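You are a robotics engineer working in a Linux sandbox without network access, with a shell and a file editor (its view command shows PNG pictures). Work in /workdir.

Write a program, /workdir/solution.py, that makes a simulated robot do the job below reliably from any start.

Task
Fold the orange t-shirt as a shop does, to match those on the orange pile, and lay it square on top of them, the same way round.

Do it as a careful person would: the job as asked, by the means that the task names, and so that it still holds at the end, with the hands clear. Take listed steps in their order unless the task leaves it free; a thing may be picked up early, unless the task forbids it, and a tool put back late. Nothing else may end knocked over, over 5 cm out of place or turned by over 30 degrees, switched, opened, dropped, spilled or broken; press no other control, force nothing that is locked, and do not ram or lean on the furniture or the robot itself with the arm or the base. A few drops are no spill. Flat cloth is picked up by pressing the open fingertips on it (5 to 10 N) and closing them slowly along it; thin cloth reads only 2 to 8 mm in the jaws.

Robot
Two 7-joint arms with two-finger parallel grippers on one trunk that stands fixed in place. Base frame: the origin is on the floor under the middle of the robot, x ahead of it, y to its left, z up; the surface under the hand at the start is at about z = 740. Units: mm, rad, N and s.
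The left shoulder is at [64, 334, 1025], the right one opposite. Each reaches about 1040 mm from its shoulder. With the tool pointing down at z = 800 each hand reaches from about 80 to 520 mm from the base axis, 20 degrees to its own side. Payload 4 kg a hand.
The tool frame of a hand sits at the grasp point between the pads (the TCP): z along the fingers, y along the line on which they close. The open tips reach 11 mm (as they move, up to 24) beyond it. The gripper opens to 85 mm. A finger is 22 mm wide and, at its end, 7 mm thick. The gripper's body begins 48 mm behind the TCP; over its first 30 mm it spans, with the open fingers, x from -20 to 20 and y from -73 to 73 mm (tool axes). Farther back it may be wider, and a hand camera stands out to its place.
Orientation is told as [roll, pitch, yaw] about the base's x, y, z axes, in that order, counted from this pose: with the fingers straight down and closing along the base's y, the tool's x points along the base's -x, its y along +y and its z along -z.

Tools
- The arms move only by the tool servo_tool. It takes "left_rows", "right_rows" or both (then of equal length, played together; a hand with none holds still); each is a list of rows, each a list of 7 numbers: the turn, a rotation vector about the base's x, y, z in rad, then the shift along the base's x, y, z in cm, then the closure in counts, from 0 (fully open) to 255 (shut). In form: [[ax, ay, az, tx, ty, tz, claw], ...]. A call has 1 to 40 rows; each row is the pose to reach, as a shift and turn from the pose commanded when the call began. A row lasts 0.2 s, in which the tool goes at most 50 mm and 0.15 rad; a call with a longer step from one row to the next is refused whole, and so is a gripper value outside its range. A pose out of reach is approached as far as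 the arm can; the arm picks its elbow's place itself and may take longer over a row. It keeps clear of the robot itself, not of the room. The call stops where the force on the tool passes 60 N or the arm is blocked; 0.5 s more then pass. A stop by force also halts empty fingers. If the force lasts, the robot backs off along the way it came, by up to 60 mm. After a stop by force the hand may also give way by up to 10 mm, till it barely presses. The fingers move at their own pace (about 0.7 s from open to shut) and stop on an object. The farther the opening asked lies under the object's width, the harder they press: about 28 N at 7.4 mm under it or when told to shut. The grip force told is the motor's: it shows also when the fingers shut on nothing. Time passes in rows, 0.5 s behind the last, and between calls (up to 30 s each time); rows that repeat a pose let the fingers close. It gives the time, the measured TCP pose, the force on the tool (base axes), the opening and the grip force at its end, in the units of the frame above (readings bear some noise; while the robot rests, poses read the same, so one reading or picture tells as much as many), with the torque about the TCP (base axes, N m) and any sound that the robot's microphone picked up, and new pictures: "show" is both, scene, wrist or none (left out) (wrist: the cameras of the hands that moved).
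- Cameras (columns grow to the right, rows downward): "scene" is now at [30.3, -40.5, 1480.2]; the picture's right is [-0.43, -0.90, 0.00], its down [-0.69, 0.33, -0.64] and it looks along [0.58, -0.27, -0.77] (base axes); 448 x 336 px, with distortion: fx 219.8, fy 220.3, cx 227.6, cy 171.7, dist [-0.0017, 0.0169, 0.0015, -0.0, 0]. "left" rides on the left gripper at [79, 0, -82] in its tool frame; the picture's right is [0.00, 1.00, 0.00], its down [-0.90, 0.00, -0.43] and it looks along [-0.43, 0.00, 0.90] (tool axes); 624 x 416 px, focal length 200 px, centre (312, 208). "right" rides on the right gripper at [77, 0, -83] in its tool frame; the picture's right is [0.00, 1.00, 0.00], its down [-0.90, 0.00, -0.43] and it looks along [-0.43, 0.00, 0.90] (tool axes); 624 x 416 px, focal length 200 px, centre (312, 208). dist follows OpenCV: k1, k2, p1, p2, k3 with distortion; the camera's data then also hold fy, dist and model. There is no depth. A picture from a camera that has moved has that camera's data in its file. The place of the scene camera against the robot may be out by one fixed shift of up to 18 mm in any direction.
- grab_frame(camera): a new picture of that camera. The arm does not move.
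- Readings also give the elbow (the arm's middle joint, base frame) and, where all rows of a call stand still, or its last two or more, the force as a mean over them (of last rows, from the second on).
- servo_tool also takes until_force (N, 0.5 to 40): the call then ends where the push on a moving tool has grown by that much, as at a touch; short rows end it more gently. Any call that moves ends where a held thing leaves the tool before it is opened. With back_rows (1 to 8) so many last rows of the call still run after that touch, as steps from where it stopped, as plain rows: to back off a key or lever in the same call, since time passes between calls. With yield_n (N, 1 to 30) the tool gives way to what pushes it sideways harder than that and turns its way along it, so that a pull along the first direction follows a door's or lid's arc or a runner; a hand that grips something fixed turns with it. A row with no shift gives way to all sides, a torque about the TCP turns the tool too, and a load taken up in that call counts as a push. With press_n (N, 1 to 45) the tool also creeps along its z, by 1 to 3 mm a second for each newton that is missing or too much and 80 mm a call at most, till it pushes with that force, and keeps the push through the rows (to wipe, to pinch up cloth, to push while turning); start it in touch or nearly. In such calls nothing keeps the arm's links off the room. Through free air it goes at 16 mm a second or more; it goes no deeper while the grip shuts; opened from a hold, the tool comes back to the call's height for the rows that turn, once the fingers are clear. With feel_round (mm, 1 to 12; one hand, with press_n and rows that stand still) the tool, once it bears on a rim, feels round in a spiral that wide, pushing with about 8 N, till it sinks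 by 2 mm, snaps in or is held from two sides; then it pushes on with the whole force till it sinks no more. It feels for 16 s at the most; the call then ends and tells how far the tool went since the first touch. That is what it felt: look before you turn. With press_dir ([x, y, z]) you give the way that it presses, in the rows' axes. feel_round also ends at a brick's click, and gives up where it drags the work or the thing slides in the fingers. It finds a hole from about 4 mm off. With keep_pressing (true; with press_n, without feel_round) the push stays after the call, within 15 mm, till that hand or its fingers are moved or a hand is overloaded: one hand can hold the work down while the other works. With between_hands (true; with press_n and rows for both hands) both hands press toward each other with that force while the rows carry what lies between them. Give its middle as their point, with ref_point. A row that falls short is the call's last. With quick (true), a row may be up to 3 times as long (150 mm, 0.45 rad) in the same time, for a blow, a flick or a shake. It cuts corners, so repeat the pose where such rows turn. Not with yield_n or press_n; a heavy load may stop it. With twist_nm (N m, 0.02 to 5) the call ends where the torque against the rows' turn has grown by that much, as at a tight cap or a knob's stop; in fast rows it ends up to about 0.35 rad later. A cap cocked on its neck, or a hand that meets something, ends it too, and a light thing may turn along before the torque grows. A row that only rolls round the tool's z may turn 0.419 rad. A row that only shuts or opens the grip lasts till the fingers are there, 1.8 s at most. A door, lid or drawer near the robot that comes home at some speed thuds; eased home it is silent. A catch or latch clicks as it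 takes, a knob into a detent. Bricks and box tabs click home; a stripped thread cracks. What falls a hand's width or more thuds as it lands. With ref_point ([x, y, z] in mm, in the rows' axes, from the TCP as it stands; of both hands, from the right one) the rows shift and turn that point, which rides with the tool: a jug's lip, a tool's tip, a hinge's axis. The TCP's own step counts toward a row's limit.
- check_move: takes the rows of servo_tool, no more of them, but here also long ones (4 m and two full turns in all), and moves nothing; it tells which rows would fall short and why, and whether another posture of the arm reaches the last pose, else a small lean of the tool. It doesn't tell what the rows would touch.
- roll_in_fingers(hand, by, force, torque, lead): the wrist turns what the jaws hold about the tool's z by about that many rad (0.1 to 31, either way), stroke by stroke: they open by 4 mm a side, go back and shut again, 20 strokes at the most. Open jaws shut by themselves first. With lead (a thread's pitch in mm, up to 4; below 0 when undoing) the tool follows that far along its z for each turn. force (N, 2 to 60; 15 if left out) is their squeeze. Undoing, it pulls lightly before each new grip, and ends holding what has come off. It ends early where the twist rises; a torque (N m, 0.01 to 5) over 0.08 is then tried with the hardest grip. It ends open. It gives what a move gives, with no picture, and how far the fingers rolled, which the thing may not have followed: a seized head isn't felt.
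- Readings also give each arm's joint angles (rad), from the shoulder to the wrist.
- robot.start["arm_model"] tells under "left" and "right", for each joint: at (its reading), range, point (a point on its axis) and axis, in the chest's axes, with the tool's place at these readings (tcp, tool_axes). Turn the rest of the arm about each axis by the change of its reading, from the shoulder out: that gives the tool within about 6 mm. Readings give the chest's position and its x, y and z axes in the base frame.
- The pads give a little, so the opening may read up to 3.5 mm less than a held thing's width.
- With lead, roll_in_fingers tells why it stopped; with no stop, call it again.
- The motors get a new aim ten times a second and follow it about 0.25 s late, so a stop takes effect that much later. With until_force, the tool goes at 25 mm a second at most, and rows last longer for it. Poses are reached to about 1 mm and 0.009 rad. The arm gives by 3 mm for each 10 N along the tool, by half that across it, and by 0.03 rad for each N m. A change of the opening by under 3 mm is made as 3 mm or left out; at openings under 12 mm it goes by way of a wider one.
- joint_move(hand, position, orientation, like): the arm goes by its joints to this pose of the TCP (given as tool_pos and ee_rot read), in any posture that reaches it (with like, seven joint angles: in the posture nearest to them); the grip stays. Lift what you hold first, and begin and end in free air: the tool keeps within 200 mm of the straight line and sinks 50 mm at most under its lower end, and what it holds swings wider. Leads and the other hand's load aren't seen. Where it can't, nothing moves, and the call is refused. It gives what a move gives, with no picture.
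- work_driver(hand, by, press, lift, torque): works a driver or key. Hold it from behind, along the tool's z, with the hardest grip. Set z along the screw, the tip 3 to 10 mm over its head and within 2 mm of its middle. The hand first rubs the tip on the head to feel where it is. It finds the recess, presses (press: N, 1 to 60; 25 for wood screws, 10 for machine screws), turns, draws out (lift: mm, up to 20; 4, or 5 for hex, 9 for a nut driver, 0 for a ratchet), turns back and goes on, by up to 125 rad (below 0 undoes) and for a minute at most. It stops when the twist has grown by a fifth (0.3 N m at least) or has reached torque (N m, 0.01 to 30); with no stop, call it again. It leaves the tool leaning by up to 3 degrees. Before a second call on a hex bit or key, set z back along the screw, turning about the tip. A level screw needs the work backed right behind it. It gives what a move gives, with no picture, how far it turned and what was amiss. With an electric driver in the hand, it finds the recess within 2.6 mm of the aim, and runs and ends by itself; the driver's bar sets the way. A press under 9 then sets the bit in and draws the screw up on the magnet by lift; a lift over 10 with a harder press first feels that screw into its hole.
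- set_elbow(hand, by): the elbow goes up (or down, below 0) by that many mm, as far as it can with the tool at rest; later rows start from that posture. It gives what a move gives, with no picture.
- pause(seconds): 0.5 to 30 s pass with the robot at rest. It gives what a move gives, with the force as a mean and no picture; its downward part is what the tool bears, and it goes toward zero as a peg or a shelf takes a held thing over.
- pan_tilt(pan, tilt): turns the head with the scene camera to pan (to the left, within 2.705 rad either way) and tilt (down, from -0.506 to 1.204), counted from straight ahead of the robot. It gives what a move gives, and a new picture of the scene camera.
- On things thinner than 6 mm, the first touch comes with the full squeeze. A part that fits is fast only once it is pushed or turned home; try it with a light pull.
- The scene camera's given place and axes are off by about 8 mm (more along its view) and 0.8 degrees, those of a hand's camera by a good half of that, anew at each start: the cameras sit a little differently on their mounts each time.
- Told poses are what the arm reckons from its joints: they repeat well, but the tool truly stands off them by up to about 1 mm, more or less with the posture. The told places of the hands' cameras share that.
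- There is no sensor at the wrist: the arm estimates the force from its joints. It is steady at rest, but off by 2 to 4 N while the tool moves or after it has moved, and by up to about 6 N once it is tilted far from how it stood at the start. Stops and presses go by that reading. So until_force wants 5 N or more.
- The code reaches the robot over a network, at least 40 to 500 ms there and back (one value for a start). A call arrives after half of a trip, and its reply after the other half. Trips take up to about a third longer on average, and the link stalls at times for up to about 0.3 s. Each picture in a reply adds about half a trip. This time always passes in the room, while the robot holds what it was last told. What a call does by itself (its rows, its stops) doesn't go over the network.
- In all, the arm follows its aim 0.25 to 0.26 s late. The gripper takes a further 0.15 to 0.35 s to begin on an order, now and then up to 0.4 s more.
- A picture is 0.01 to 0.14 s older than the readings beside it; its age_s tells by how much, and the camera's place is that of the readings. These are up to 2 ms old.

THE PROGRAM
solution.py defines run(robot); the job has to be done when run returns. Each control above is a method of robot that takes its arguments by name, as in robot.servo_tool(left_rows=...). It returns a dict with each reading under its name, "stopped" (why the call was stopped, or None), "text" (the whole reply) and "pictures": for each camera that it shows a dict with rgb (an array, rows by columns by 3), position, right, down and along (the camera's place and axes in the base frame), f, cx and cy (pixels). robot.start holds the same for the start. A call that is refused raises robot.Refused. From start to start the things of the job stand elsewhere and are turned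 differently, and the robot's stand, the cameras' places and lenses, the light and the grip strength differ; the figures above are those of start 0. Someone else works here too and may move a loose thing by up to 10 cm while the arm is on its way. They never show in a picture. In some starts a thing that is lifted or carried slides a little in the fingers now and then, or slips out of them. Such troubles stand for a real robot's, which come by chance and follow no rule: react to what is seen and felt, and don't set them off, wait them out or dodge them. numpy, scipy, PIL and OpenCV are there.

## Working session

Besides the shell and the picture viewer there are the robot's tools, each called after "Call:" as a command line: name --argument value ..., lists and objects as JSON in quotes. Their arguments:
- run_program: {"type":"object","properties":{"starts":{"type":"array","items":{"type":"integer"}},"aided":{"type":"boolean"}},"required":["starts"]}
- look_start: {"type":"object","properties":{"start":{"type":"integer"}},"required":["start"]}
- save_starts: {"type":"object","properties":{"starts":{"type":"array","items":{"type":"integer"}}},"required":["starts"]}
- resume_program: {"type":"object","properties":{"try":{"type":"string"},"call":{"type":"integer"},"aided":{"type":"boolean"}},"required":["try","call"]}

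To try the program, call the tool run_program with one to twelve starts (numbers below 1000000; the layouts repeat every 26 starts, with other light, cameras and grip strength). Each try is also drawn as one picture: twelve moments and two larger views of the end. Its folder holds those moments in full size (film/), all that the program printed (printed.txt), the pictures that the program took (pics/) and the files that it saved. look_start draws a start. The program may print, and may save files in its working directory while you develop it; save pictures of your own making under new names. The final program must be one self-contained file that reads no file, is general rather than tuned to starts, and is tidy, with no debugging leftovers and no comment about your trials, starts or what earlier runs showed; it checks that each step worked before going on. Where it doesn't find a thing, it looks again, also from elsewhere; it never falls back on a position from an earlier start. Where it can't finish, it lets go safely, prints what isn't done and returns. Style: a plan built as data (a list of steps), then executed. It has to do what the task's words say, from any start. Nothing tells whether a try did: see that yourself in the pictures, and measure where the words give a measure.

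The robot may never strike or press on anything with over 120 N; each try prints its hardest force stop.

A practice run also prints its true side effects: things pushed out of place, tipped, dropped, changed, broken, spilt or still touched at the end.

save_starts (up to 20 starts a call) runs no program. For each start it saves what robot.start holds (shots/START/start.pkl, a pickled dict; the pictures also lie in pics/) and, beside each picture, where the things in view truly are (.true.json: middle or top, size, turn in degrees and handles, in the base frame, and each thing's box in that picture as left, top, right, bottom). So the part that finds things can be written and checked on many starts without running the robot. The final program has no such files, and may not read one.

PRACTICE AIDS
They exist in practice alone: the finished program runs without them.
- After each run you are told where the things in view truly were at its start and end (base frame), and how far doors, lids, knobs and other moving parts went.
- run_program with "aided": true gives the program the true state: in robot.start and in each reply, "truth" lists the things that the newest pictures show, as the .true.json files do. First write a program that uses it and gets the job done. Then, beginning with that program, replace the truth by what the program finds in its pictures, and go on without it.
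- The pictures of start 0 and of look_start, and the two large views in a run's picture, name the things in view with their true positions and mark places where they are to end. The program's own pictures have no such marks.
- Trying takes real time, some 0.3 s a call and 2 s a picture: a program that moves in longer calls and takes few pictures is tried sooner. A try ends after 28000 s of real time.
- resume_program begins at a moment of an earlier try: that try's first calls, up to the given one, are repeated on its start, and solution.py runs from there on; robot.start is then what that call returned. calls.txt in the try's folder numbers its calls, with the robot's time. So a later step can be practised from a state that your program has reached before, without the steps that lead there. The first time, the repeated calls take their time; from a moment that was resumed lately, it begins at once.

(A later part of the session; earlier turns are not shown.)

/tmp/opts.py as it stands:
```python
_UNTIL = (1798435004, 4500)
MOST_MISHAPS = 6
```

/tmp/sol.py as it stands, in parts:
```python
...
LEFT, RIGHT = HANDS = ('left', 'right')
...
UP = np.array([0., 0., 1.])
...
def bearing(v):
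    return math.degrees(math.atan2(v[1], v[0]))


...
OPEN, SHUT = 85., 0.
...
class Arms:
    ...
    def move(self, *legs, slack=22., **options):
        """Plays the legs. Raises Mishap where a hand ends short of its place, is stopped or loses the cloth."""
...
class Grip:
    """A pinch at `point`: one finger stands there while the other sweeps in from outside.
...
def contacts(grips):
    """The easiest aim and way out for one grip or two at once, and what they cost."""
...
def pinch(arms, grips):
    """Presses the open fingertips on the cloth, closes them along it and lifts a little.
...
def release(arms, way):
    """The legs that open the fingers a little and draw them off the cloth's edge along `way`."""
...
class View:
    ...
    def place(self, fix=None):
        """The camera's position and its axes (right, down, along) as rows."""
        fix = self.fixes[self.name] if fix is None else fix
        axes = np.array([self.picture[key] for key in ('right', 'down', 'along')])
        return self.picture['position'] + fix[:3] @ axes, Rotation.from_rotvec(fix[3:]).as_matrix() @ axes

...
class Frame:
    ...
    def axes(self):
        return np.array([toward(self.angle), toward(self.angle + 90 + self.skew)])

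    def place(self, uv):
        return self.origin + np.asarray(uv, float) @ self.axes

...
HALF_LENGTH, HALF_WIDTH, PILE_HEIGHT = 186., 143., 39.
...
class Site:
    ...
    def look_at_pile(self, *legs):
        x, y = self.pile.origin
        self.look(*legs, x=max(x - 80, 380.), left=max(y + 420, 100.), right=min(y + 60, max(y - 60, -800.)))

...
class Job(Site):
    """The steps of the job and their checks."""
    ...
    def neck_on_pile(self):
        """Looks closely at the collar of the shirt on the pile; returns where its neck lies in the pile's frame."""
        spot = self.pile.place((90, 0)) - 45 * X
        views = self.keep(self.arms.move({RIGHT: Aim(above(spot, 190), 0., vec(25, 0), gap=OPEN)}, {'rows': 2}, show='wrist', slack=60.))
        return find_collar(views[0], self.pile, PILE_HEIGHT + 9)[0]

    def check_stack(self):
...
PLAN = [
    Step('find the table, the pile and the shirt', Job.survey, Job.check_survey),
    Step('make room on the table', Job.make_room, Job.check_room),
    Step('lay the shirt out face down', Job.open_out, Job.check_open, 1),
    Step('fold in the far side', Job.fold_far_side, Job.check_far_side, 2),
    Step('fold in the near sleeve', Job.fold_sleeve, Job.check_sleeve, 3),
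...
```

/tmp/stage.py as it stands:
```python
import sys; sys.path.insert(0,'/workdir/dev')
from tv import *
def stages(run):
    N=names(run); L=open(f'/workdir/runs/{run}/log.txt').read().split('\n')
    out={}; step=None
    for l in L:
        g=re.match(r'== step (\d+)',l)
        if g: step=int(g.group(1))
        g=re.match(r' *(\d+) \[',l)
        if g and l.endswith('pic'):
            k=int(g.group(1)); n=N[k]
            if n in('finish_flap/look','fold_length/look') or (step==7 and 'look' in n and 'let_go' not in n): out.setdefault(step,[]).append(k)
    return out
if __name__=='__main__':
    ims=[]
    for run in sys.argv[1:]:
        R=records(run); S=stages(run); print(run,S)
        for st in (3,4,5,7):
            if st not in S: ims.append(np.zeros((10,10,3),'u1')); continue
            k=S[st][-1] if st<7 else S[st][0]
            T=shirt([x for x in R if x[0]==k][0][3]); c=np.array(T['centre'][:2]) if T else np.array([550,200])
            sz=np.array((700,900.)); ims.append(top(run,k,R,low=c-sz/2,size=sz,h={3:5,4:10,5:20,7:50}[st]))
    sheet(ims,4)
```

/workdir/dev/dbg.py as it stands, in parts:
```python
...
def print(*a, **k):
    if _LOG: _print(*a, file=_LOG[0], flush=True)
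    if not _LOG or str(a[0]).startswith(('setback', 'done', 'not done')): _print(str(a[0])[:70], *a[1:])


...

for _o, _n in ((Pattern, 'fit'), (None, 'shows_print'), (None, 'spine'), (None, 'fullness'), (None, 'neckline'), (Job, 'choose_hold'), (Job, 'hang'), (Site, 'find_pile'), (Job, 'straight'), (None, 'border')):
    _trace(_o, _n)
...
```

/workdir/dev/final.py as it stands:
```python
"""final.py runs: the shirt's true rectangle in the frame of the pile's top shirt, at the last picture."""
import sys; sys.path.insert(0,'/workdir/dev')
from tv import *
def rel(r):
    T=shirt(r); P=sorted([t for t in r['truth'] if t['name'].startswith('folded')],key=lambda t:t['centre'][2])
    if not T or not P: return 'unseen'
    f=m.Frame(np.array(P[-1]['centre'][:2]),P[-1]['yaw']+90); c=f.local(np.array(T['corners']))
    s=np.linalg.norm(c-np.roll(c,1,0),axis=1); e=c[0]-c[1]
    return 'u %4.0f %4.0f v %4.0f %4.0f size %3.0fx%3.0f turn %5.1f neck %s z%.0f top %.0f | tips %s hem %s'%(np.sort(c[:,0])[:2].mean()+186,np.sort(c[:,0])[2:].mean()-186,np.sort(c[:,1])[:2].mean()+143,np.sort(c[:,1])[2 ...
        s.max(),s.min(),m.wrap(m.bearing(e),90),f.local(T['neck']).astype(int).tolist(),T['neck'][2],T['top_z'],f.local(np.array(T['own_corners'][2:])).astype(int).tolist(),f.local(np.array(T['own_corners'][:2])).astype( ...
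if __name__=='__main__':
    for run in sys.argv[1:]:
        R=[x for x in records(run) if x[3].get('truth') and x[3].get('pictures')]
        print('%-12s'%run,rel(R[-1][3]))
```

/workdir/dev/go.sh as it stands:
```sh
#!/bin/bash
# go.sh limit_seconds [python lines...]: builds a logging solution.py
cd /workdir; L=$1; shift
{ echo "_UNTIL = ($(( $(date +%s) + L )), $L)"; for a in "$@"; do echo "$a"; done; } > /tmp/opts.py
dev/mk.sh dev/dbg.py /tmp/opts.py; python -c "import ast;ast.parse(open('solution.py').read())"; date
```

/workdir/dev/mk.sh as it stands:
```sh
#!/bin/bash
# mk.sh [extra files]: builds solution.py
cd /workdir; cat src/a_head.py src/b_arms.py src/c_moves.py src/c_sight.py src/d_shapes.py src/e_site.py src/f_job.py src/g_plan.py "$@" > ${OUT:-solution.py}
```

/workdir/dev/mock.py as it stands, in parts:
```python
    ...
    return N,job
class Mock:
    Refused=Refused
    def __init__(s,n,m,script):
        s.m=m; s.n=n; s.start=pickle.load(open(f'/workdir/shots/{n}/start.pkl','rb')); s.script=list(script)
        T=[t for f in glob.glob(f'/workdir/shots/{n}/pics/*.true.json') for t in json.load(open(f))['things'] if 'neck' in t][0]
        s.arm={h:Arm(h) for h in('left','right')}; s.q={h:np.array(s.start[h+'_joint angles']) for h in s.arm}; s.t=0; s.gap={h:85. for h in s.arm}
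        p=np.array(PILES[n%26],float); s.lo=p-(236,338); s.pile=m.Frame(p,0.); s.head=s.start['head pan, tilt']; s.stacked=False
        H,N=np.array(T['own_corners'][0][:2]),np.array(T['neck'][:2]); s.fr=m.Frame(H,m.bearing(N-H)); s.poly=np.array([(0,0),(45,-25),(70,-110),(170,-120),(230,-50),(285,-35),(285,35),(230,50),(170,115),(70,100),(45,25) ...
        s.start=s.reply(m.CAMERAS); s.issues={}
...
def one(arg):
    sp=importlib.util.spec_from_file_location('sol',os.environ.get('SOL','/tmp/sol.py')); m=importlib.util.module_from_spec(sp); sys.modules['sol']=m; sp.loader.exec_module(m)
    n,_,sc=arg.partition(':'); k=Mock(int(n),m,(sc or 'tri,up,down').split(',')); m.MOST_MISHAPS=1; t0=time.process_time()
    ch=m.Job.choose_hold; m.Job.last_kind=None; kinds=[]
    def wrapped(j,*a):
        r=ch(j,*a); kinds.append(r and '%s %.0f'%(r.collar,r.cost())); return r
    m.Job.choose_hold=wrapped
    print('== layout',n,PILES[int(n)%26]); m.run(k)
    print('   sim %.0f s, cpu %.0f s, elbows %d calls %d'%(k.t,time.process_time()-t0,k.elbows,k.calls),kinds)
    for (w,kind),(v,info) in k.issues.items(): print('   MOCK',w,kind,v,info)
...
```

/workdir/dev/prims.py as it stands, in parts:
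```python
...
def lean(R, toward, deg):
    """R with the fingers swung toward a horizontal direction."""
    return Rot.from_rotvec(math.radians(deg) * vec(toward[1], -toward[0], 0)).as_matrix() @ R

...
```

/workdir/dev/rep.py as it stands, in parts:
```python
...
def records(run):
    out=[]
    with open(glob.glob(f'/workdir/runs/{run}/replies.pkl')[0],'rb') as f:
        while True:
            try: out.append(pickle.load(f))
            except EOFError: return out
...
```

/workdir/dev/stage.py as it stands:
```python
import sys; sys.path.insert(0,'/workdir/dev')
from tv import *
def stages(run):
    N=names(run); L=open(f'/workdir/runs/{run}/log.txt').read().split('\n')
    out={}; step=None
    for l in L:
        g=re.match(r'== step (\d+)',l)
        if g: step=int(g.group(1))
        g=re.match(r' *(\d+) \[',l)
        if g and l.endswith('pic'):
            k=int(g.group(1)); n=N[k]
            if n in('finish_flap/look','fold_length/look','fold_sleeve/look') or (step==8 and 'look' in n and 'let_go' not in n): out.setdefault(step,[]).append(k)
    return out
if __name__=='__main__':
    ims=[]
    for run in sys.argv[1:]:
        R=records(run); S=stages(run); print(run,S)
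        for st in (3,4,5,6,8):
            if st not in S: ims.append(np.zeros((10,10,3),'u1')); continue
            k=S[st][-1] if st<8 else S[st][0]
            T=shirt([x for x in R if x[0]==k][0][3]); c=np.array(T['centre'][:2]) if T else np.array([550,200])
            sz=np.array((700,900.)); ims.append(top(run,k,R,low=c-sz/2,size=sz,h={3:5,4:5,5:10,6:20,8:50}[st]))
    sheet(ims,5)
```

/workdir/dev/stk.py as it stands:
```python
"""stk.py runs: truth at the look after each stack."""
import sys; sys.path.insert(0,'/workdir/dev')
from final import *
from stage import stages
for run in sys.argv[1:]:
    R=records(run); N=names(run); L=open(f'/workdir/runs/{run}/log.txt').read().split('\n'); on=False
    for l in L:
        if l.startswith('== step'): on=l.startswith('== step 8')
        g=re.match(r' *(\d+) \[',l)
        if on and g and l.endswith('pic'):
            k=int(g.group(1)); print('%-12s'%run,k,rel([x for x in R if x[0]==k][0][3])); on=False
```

View /tmp/m.png

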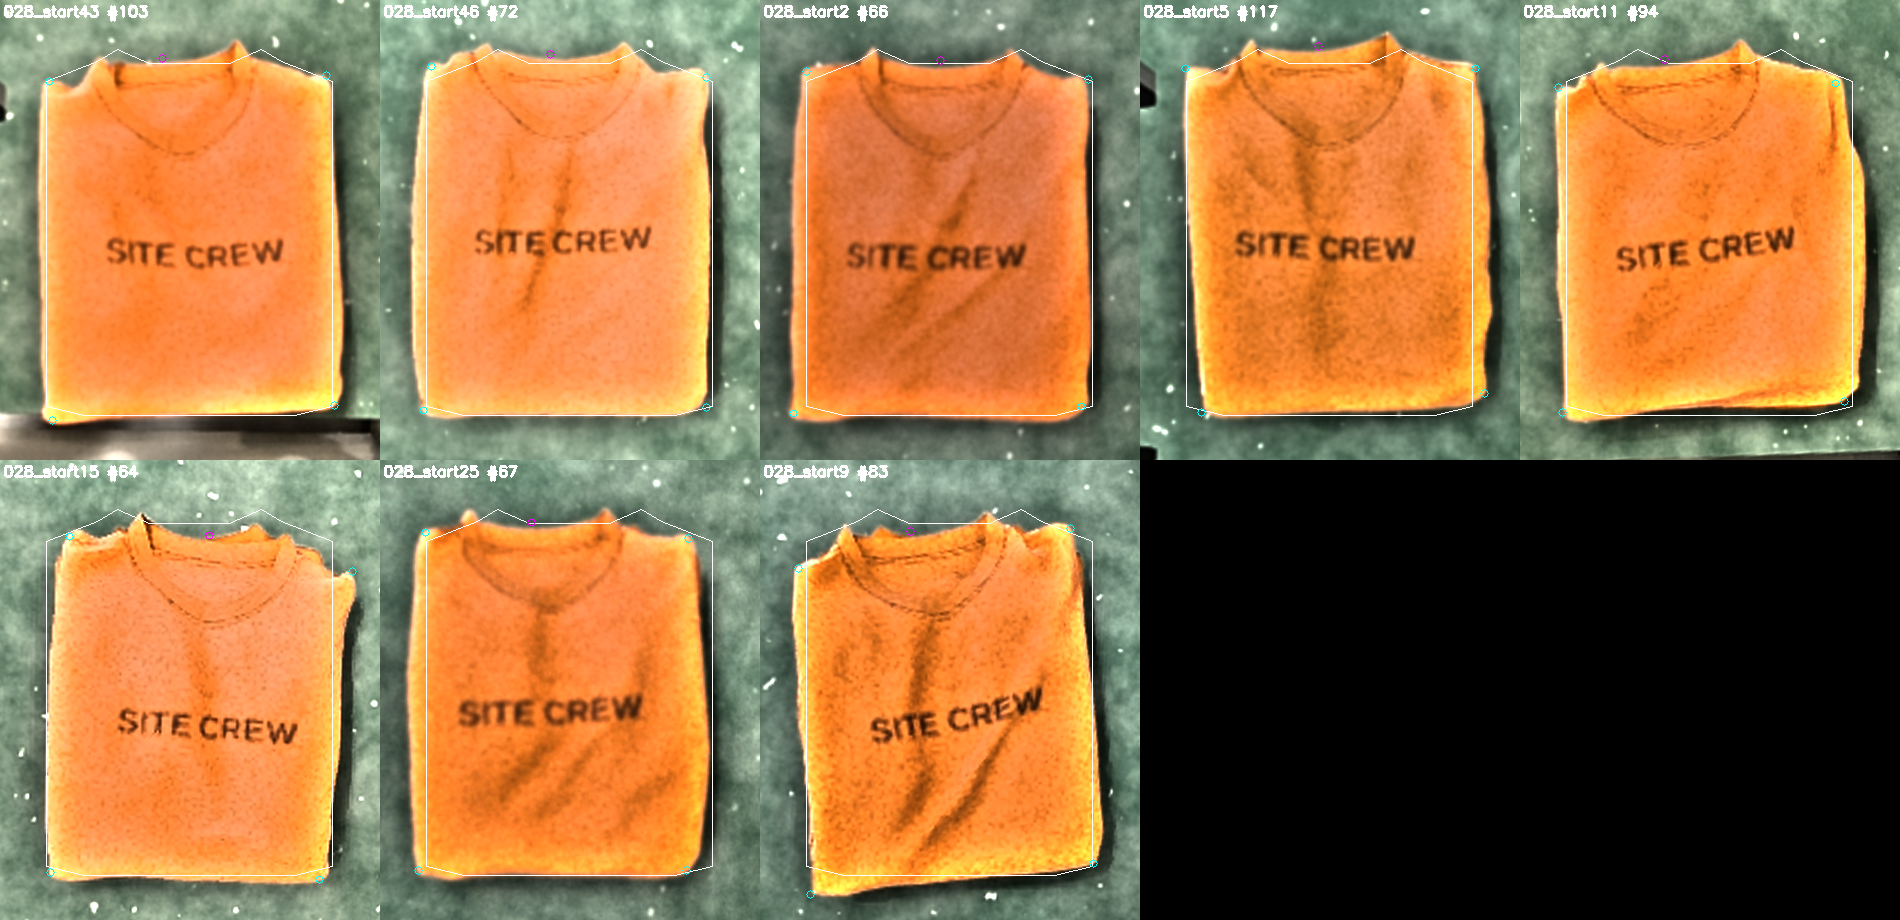

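```bash
cd /workdir; python - <<'E'
import re
p='dev/mock.py'; s=open(p).read()
s=s.replace("    ch=m.Job.choose_hold;","    fc=m.find_collar; m.find_collar=lambda *a:(fc(*a),(np.array([168.,10.]),1.))[1]\n    ch=m.Job.choose_hold;")
open(p,'w').write(s)
p='dev/dbg.py'; s=open(p).read()
s=s.replace("(Job, 'straight'), (None, 'border'))","(Job, 'straight'), (None, 'border'), (None, 'find_collar'))")
open(p,'w').write(s)
E
cat > dev/opt3.py <<'E'
MOST_MISHAPS = 4


def _loose(job):
    try:
        Job.check_stack(job)
    except Mishap as e:
        print('setback (ignored):', e)


def _wipe(job, shift, height):
    arms, pile = job.arms, job.pile
    side = np.sign(shift)
    a, b = pile.place((85, side * 118 - shift)), pile.place((85, side * 118))
    grip = Grip(a, [(pile.angle, 0.)], OPEN, PILE_HEIGHT + 2 + height)
    aim = contacts({RIGHT: grip})[0][RIGHT][0]
    d = np.append(b - a, 0)
    arms.move({RIGHT: replace(aim, tip=aim.tip + 70 * UP, gap=OPEN)}, {'speed': 150, RIGHT: replace(aim, tip=aim.tip + 25 * UP)},
              {'speed': 50, RIGHT: aim}, {'rows': 2}, slack=40.)
    print('      wipe force', np.round(arms.reading['right_force'], 1), 'lean', aim.lean.round())
    arms.move({'speed': 40, RIGHT: replace(aim, tip=aim.tip + d)}, {'rows': 1}, {'speed': 100, RIGHT: replace(aim, tip=aim.tip + d + 70 * UP)}, slack=40.)


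def _tug(job, shift):
    arms, pile = job.arms, job.pile
    side = np.sign(shift)
    way = side * pile.axes[1]
    grip = Grip(pile.place((115, side * 113 - shift)), [(bearing(way), 0.)], 48., PILE_HEIGHT + 3)
    pinch(arms, {RIGHT: grip})
    aim = arms.aim[RIGHT]
    arms.move({'speed': 60, RIGHT: replace(aim, tip=aim.tip + np.append(way * (abs(shift) + 10), -10))})
    arms.move(*release(arms, way))


def _experiment(job):
    neck = job.neck_on_pile()
    for kind in ((7, 3, 'tug'), ('tug', 3), (3, 0, 'tug'))[int(job.robot.start['left_tool_pos'][0] * 10) % 3]:
        shift = -np.sign(neck[1] or 1) * np.clip(abs(neck[1]), 18, 45)
        print('   EXP', kind, 'neck', neck.round(), 'shift', shift)
        _tug(job, shift) if kind == 'tug' else _wipe(job, shift, kind)
        neck = job.neck_on_pile()
        job.look_at_pile()
    print('   EXP end neck', neck.round())
    raise _Done


PLAN[8].check = _loose
PLAN[9].do = _experiment
E
OUT=/tmp/sol.py dev/mk.sh; (OMP_NUM_THREADS=1 python dev/mock.py 0 4 20 > /tmp/a.txt 2>&1 &) ; OMP_NUM_THREADS=1 python dev/mock.py 3 17:tri,left,up,down 2>&1 | tail -30; sleep 45; cat /tmp/a.txt
```

```text
== layout 3 (616, -613)
done
   sim 229 s, cpu 15 s, elbows 5 calls 72 [None, '-90.0 -6', '-90.0 -14']
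   MOCK fold_length/pinch near 16 [ 440. -202.  817.] [ 680. -202.  814.]
   MOCK turn_pile/carry_pile/slide_pile/look_at_pile/look near 7 [ 382. -214.  732.] [ 742. -213.  734.]
   MOCK pinch near 52 [674.   4. 815.] [443.   4. 816.]
   MOCK put_pile_back/straighten_pile/carry_pile/slide_pile near 17 [ 383. -215.  790.] [ 743. -214.  792.]
== layout 17 (516, -13)
done
   sim 320 s, cpu 20 s, elbows 9 calls 122 [None, '-90.0 -5', '0.0 -27', 'None 0', '-90.0 -14']
== layout 0 (466, -762)
done
   sim 248 s, cpu 16 s, elbows 7 calls 70 [None, '-90.0 -6', '-90.0 -14']
   MOCK pinch near 49 [632.   8. 814.] [402.   7. 816.]
   MOCK put_pile_back/straighten_pile/carry_pile/slide_pile near 11 [ 342. -211.  790.] [ 702. -210.  792.]
== layout 4 (417, 88)
done
   sim 275 s, cpu 16 s, elbows 9 calls 109 [None, '-90.0 -5', '-90.0 -14']
   MOCK turn_pile/carry_pile/slide_pile wall 7 [ 465. -283.  732.]
   MOCK pinch near 19 [633. 171. 816.] [403. 170. 816.]
   MOCK  near 0 [632. 183. 788.] [402. 183. 788.]
   MOCK look_at_pile/look wall 5 [ 402. -298.  797.]
   MOCK put_pile_back/push_pile/slide_pile wall 23 [ 408. -262.  736.]
== layout 20 (416, -912)
done
   sim 260 s, cpu 17 s, elbows 7 calls 72 [None, '-90.0 -6', '-90.0 -14']
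   MOCK put_pile_back/straighten_pile/carry_pile/slide_pile near 18 [ 342. -271.  816.] [ 703. -270.  817.]
```

```bash
cd /workdir; OUT=/tmp/sol.py dev/mk.sh dev/dbg.py dev/opt3.py; sed -i 's/^class Mock:/class Mock:\n    offline=True/' dev/mock.py; mkdir -p /tmp/w && cd /tmp/w && OMP_NUM_THREADS=1 python /workdir/dev/mock.py 0 2>&1 | tail -32
```

```text
 66 [  15|206.0] one/stack                   l[628, -398, 804] F0 g4.0 r[402, -433, 814] F0 g4.0  
 67 [  15|210.2] look_at_pile/look           l[435, 161, 1150] F0 g85.0 r[434, -320, 1150] F0 g85.0  pic
 68 [  15|212.3] check_stack/neck_on_pile    r[467, -170, 940] F0 g85.0  pic
      . find_collar ([181, -14] 0.621) 
 69 [  16|213.7] _experiment/neck_on_pile    r[467, -170, 940] F0 g85.0  pic
      . find_collar ([181, -14] 0.621) 
   EXP 7 neck [168.  10.] shift -18.0
 70 [  16|216.4] _experiment/_wipe           r[617, -175, 797] F0 g85.0  
      wipe force [0 0 0] lean [0. 0.]
 71 [  16|218.8] _experiment/_wipe           r[635, -175, 867] F0 g85.0  
 72 [  16|220.7] _experiment/neck_on_pile    r[469, -170, 940] F0 g85.0  pic
      . find_collar ([181, -9] 0.613) 
 73 [  16|222.5] look_at_pile/look           l[435, 161, 1150] F0 g85.0 r[433, -320, 1150] F0 g85.0  pic
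   EXP 3 neck [168.  10.] shift -18.0
 74 [  16|225.8] _experiment/_wipe           r[617, -175, 793] F0 g85.0  
      wipe force [0 0 0] lean [0. 0.]
 75 [  16|228.2] _experiment/_wipe           r[635, -175, 863] F0 g85.0  
 76 [  16|230.1] _experiment/neck_on_pile    r[468, -170, 940] F0 g85.0  pic
      . find_collar ([181, -14] 0.605) 
 77 [  17|231.9] look_at_pile/look           l[435, 161, 1150] F0 g85.0 r[433, -320, 1150] F0 g85.0  pic
   EXP tug neck [168.  10.] shift -18.0
 78 [  17|234.8] _tug/pinch                  r[635, -145, 882] F0 g48.0  
 79 [  17|237.8] pinch/settle               set_elbow r[635, -145, 882] F0 g48.0  
 80 [  17|241.0] _tug/pinch                  r[611, -145, 829] F0 g4.0  
 81 [  17|242.5] _experiment/_tug            r[639, -145, 819] F0 g4.0  
 82 [  17|244.7] _experiment/_tug            r[684, -145, 919] F0 g30.0  
 83 [  17|247.6] _experiment/neck_on_pile    r[468, -170, 940] F0 g85.0  pic
      . find_collar ([181, 18] 0.617) 
 84 [  17|249.4] look_at_pile/look           l[435, 161, 1150] F0 g85.0 r[433, -320, 1150] F0 g85.0  pic
   EXP end neck [168.  10.]
   sim 249 s, cpu 17 s, elbows 7 calls 73 [None, '-90.0 -6', '-90.0 -14']
   MOCK inner/pinch/call near 49 [632.   8. 814.] [402.   7. 816.]
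```

```bash
cd /workdir; rm -rf /tmp/src_029; cp -r src /tmp/src_029; dev/go.sh 4800 "$(cat dev/opt3.py)"
```

```text
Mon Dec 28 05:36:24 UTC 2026
```

Call:
run_program --starts '[10,18,22,23,24,26,33,34,38,39,42,45]' --aided true

```text
start 10: the program ran to its end; ended at 280 s after 81 calls; force stops 0; side effects: cs pile was pushed out of place; picture: runs/029_start10/film.png
truly, at the start (base frame, mm): orange t-shirt middle [553.0, -179.0, 781.0], its own corners (two of the hem, then the upper outer ends) [[413.0, -154.0, 742.0], [551.0, -161.0, 741.0], [478.0, -267.0, 743.0], [474.0, -110.0, 741.0]], the middle of its top edge [693.0, -169.0, 749.0], 13% lying open; folded orange t-shirt middle [466.0, -662.0, 769.0], turned -89.0 degrees; folded orange t-shirt middle [472.0, -658.0, 749.0], turned -91.0 degrees
truly, at the end (base frame, mm): orange t-shirt middle [482.0, -280.0, 794.0], its own corners (two of the hem, then the upper outer ends) [[462.0, -175.0, 794.0], [598.0, -148.0, 790.0], [595.0, -336.0, 789.0], [384.0, -225.0, 812.0]], the middle of its top edge [497.0, -103.0, 781.0], 28% lying open; folded orange t-shirt middle [479.0, -248.0, 769.0], turned -5.0 degrees; folded orange t-shirt middle [486.0, -246.0, 749.0], turned -7.0 degrees

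start 18: the program ran to its end; ended at 265 s after 77 calls; force stops 0; side effects: cs pile was pushed out of place; picture: runs/029_start18/film.png
truly, at the start (base frame, mm): orange t-shirt middle [481.0, -326.0, 781.0], its own corners (two of the hem, then the upper outer ends) [[348.0, -276.0, 742.0], [483.0, -307.0, 741.0], [392.0, -398.0, 743.0], [416.0, -244.0, 741.0]], the middle of its top edge [621.0, -342.0, 749.0], 13% lying open; folded orange t-shirt middle [416.0, -762.0, 769.0], turned -89.0 degrees
truly, at the end (base frame, mm): orange t-shirt middle [537.0, -276.0, 791.0], its own corners (two of the hem, then the upper outer ends) [[528.0, -185.0, 797.0], [596.0, -161.0, 784.0], [551.0, -218.0, 784.0], [439.0, -219.0, 795.0]], the middle of its top edge [528.0, -80.0, 781.0], 31% lying open; folded orange t-shirt middle [532.0, -257.0, 769.0], turned -1.0 degrees; folded orange t-shirt middle [535.0, -255.0, 749.0], turned -3.0 degrees

start 22: the program ran to its end; ended at 320 s after 97 calls; force stops 0; side effects: cs pile was pushed out of place; picture: runs/029_start22/film.png
truly, at the start (base frame, mm): orange t-shirt middle [418.0, -404.0, 781.0], its own corners (two of the hem, then the upper outer ends) [[291.0, -339.0, 742.0], [421.0, -386.0, 741.0], [320.0, -466.0, 743.0], [362.0, -315.0, 741.0]], the middle of its top edge [555.0, -435.0, 749.0], 13% lying open; folded orange t-shirt middle [416.0, -812.0, 769.0], turned -89.0 degrees; folded orange t-shirt middle [422.0, -808.0, 749.0], turned -91.0 degrees
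truly, at the end (base frame, mm): orange t-shirt middle [565.0, -304.0, 792.0], its own corners (two of the hem, then the upper outer ends) [[512.0, -189.0, 788.0], [576.0, -201.0, 790.0], [560.0, -335.0, 790.0], [542.0, -285.0, 786.0]], the middle of its top edge [528.0, -109.0, 781.0], 30% lying open; folded orange t-shirt middle [569.0, -273.0, 769.0], turned 4.0 degrees; folded orange t-shirt middle [568.0, -274.0, 749.0], turned 2.0 degrees
setback: the left hand got no cloth

start 23: the program ran to its end; ended at 280 s after 80 calls; force stops 0; side effects: cs pile was pushed out of place; picture: runs/029_start23/film.png
truly, at the start (base frame, mm): orange t-shirt middle [490.0, -189.0, 781.0], its own corners (two of the hem, then the upper outer ends) [[348.0, -177.0, 742.0], [487.0, -171.0, 741.0], [424.0, -283.0, 743.0], [405.0, -128.0, 741.0]], the middle of its top edge [629.0, -167.0, 749.0], 13% lying open; folded orange t-shirt middle [466.0, -712.0, 769.0], turned -89.0 degrees; folded orange t-shirt middle [472.0, -708.0, 749.0], turned -91.0 degrees
truly, at the end (base frame, mm): orange t-shirt middle [551.0, -274.0, 791.0], its own corners (two of the hem, then the upper outer ends) [[525.0, -172.0, 788.0], [583.0, -168.0, 788.0], [601.0, -210.0, 789.0], [487.0, -262.0, 794.0]], the middle of its top edge [547.0, -79.0, 781.0], 31% lying open; folded orange t-shirt middle [551.0, -258.0, 769.0], turned 2.0 degrees; folded orange t-shirt middle [552.0, -256.0, 749.0], turned 0.0 degrees

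start 24: the program ran to its end; ended at 312 s after 84 calls; force stops 0; side effects: cs pile was pushed out of place; picture: runs/029_start24/film.png
truly, at the start (base frame, mm): orange t-shirt middle [394.0, -300.0, 781.0], its own corners (two of the hem, then the upper outer ends) [[278.0, -217.0, 742.0], [400.0, -282.0, 741.0], [290.0, -347.0, 743.0], [352.0, -204.0, 741.0]], the middle of its top edge [526.0, -350.0, 749.0], 13% lying open; folded orange t-shirt middle [416.0, -712.0, 769.0], turned -89.0 degrees; folded orange t-shirt middle [422.0, -708.0, 749.0], turned -91.0 degrees
truly, at the end (base frame, mm): orange t-shirt middle [575.0, -279.0, 791.0], its own corners (two of the hem, then the upper outer ends) [[581.0, -175.0, 788.0], [657.0, -153.0, 789.0], [592.0, -248.0, 794.0], [472.0, -182.0, 794.0]], the middle of its top edge [575.0, -97.0, 781.0], 30% lying open; folded orange t-shirt middle [564.0, -256.0, 769.0], turned 1.0 degrees; folded orange t-shirt middle [566.0, -251.0, 749.0], turned -1.0 degrees

start 26: the program ran to its end; ended at 450 s after 125 calls; force stops 0; side effects: cs pile was pushed out of place; picture: runs/029_start26/film.png
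truly, at the start (base frame, mm): orange t-shirt middle [545.0, -279.0, 781.0], its own corners (two of the hem, then the upper outer ends) [[420.0, -210.0, 742.0], [549.0, -261.0, 741.0], [445.0, -338.0, 743.0], [492.0, -188.0, 741.0]], the middle of its top edge [680.0, -315.0, 749.0], 13% lying open; folded orange t-shirt middle [466.0, -762.0, 769.0], turned -89.0 degrees; folded orange t-shirt middle [472.0, -758.0, 749.0], turned -91.0 degrees
truly, at the end (base frame, mm): orange t-shirt middle [677.0, -241.0, 793.0], its own corners (two of the hem, then the upper outer ends) [[614.0, -150.0, 789.0], [714.0, -124.0, 785.0], [745.0, -120.0, 813.0], [526.0, -247.0, 782.0]], the middle of its top edge [636.0, -62.0, 781.0], 30% lying open; folded orange t-shirt middle [674.0, -220.0, 769.0], turned 14.0 degrees; folded orange t-shirt middle [675.0, -220.0, 749.0], turned 11.0 degrees
setback: the sides are not folded in straight
setback: the shirt has moved

start 33: the program ran to its end; ended at 262 s after 81 calls; force stops 0; side effects: cs pile was pushed out of place; picture: runs/029_start33/film.png
truly, at the start (base frame, mm): orange t-shirt middle [449.0, 61.0, 781.0], its own corners (two of the hem, then the upper outer ends) [[309.0, 87.0, 742.0], [447.0, 79.0, 741.0], [374.0, -26.0, 743.0], [370.0, 130.0, 741.0]], the middle of its top edge [589.0, 71.0, 749.0], 13% lying open; folded orange t-shirt middle [466.0, -462.0, 769.0], turned -89.0 degrees; folded orange t-shirt middle [472.0, -458.0, 749.0], turned -91.0 degrees
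truly, at the end (base frame, mm): orange t-shirt middle [521.0, -268.0, 792.0], its own corners (two of the hem, then the upper outer ends) [[530.0, -157.0, 785.0], [638.0, -196.0, 790.0], [636.0, -308.0, 788.0], [389.0, -179.0, 807.0]], the middle of its top edge [517.0, -74.0, 781.0], 30% lying open; folded orange t-shirt middle [522.0, -248.0, 769.0], turned -3.0 degrees; folded orange t-shirt middle [527.0, -246.0, 749.0], turned -5.0 degrees

start 34: the program ran to its end; ended at 275 s after 89 calls; force stops 0; side effects: cs pile was pushed out of place; picture: runs/029_start34/film.png
truly, at the start (base frame, mm): orange t-shirt middle [489.0, 350.0, 781.0], its own corners (two of the hem, then the upper outer ends) [[349.0, 378.0, 742.0], [487.0, 368.0, 741.0], [413.0, 264.0, 743.0], [411.0, 420.0, 741.0]], the middle of its top edge [629.0, 358.0, 749.0], 13% lying open; folded orange t-shirt middle [416.0, -112.0, 769.0], turned -89.0 degrees; folded orange t-shirt middle [422.0, -108.0, 749.0], turned -91.0 degrees
truly, at the end (base frame, mm): orange t-shirt middle [536.0, -163.0, 791.0], its own corners (two of the hem, then the upper outer ends) [[518.0, -50.0, 787.0], [575.0, -38.0, 786.0], [558.0, -111.0, 784.0], [411.0, -92.0, 808.0]], the middle of its top edge [513.0, 25.0, 781.0], 31% lying open; folded orange t-shirt middle [534.0, -146.0, 769.0], turned 0.0 degrees; folded orange t-shirt middle [537.0, -143.0, 749.0], turned -3.0 degrees

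start 38: the program ran to its end; ended at 318 s after 83 calls; force stops 0; side effects: cs pile was pushed out of place; picture: runs/029_start38/film.png
truly, at the start (base frame, mm): orange t-shirt middle [648.0, -216.0, 781.0], its own corners (two of the hem, then the upper outer ends) [[515.0, -167.0, 742.0], [649.0, -198.0, 741.0], [559.0, -289.0, 743.0], [583.0, -134.0, 741.0]], the middle of its top edge [788.0, -231.0, 749.0], 13% lying open; folded orange t-shirt middle [566.0, -713.0, 769.0], turned -89.0 degrees; folded orange t-shirt middle [572.0, -708.0, 749.0], turned -91.0 degrees
truly, at the end (base frame, mm): orange t-shirt middle [552.0, -268.0, 791.0], its own corners (two of the hem, then the upper outer ends) [[619.0, -186.0, 788.0], [678.0, -158.0, 795.0], [640.0, -288.0, 784.0], [456.0, -194.0, 810.0]], the middle of its top edge [532.0, -78.0, 781.0], 30% lying open; folded orange t-shirt middle [561.0, -251.0, 769.0], turned 0.0 degrees; folded orange t-shirt middle [564.0, -248.0, 749.0], turned -2.0 degrees

start 39: the program ran to its end; ended at 260 s after 76 calls; force stops 0; side effects: cs pile was pushed out of place; picture: runs/029_start39/film.png
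truly, at the start (base frame, mm): orange t-shirt middle [504.0, -94.0, 781.0], its own corners (two of the hem, then the upper outer ends) [[397.0, 1.0, 742.0], [512.0, -77.0, 741.0], [394.0, -130.0, 743.0], [472.0, 6.0, 741.0]], the middle of its top edge [629.0, -158.0, 749.0], 13% lying open; folded orange t-shirt middle [516.0, -513.0, 769.0], turned -89.0 degrees; folded orange t-shirt middle [522.0, -508.0, 749.0], turned -91.0 degrees
truly, at the end (base frame, mm): orange t-shirt middle [548.0, -283.0, 791.0], its own corners (two of the hem, then the upper outer ends) [[540.0, -167.0, 787.0], [592.0, -158.0, 788.0], [569.0, -261.0, 784.0], [498.0, -297.0, 788.0]], the middle of its top edge [530.0, -96.0, 781.0], 30% lying open; folded orange t-shirt middle [547.0, -260.0, 769.0], turned 3.0 degrees; folded orange t-shirt middle [547.0, -257.0, 749.0], turned 1.0 degrees

start 42: the program ran to its end; ended at 248 s after 77 calls; force stops 0; side effects: cs pile was pushed out of place; picture: runs/029_start42/film.png
truly, at the start (base frame, mm): orange t-shirt middle [529.0, -21.0, 781.0], its own corners (two of the hem, then the upper outer ends) [[424.0, 75.0, 742.0], [537.0, -5.0, 741.0], [419.0, -55.0, 743.0], [499.0, 79.0, 741.0]], the middle of its top edge [653.0, -88.0, 749.0], 13% lying open; folded orange t-shirt middle [466.0, -462.0, 769.0], turned -89.0 degrees
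truly, at the end (base frame, mm): orange t-shirt middle [571.0, -268.0, 791.0], its own corners (two of the hem, then the upper outer ends) [[536.0, -153.0, 789.0], [594.0, -182.0, 794.0], [629.0, -197.0, 788.0], [485.0, -202.0, 803.0]], the middle of its top edge [551.0, -73.0, 781.0], 30% lying open; folded orange t-shirt middle [561.0, -245.0, 769.0], turned 4.0 degrees; folded orange t-shirt middle [560.0, -243.0, 749.0], turned 2.0 degrees
setback (ignored): the shirt does not lie square on the pile

start 45: the program ran to its end; ended at 265 s after 79 calls; force stops 0; side effects: cs pile was pushed out of place; picture: runs/029_start45/film.png
truly, at the start (base frame, mm): orange t-shirt middle [553.0, 111.0, 781.0], its own corners (two of the hem, then the upper outer ends) [[424.0, 173.0, 742.0], [556.0, 129.0, 741.0], [457.0, 47.0, 743.0], [495.0, 199.0, 741.0]], the middle of its top edge [691.0, 83.0, 749.0], 13% lying open; folded orange t-shirt middle [466.0, -362.0, 769.0], turned -89.0 degrees; folded orange t-shirt middle [472.0, -358.0, 749.0], turned -91.0 degrees
truly, at the end (base frame, mm): orange t-shirt middle [560.0, -262.0, 791.0], its own corners (two of the hem, then the upper outer ends) [[576.0, -176.0, 786.0], [632.0, -150.0, 789.0], [583.0, -223.0, 791.0], [432.0, -167.0, 791.0]], the middle of its top edge [543.0, -60.0, 779.0], 31% lying open; folded orange t-shirt middle [553.0, -249.0, 769.0], turned 1.0 degrees; folded orange t-shirt middle [555.0, -246.0, 749.0], turned -2.0 degrees
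```

```bash
cd /workdir; R=$(ls runs | grep ^029_); python dev/stk.py $R | cut -c1-110; cat > /tmp/exp.py <<'E'
import sys; sys.path.insert(0,'/workdir/dev')
from final import *
for run in sys.argv[1:]:
    R={x[0]:x[3] for x in records(run)}; on=False; print(run)
    for l in open(f'/workdir/runs/{run}/log.txt').read().split('\n'):
        if l.startswith('== step'): on=l.startswith('== step 9')
        if not on: continue
        g=re.match(r' *(\d+) \[',l)
        if 'EXP' in l or 'wipe force' in l: print('  ',l.strip())
        elif g and 'look' in l and l.endswith('pic'): print('       ',g.group(1),rel(R[int(g.group(1))])[:88])
        elif g and '_tug/pinch' in l and 'g48' not in l: print('       ',l[40:])
E
python /tmp/exp.py $R
```

```text
029_start10  64 u    9  -58 v    3   -0 size 319x283 turn   6.6 neck [153, 26] z781 top 836 | tips [[-78, -123
029_start18  64 u    2  -35 v    0   -3 size 336x279 turn   2.2 neck [174, 25] z781 top 815 | tips [[31, -6], 
029_start22  80 u    1  -22 v   36  -10 size 375x203 turn  -0.3 neck [164, 8] z781 top 817 | tips [[-61, 13], 
029_start23  67 u    9  -29 v   -1   -4 size 342x281 turn   0.4 neck [179, 12] z781 top 818 | tips [[44, -46],
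029_start24  67 u   -6  -46 v  -14  -14 size 339x284 turn   1.4 neck [159, 0] z781 top 814 | tips [[1, -19], [
029_start26  102 u    3  -44 v    2   -0 size 329x273 turn   1.9 neck [163, 10] z781 top 819 | tips [[81, -88]
029_start33  65 u    3  -37 v   -1  -13 size 345x268 turn   2.3 neck [169, -6] z781 top 819 | tips [[-58, -114
029_start34  72 u    4  -40 v  -12  -12 size 332x268 turn  -1.1 neck [169, -4] z781 top 818 | tips [[33, -21],
029_start38  66 u    8  -32 v   10    6 size 346x280 turn   1.0 neck [170, 22] z781 top 814 | tips [[-36, -79]
029_start39  63 u    6  -33 v    8   -6 size 334x267 turn   2.2 neck [163, 33] z781 top 815 | tips [[-5, -17],
029_start42  65 u   -1  -29 v   -2  -11 size 345x268 turn  -2.8 neck [171, -7] z781 top 813 | tips [[43, -71],
029_start45  64 u    9  -23 v   -9   -9 size 350x282 turn   1.4 neck [192, 12] z780 top 811 | tips [[23, -27],
029_start10
029_start18
029_start22
029_start23
029_start24
029_start26
029_start33
029_start34
029_start38
029_start39
029_start42
029_start45
```

```bash
cd /workdir; python dev/onpile.py $(ls runs | grep ^029_)
```

```text
(no output)
```

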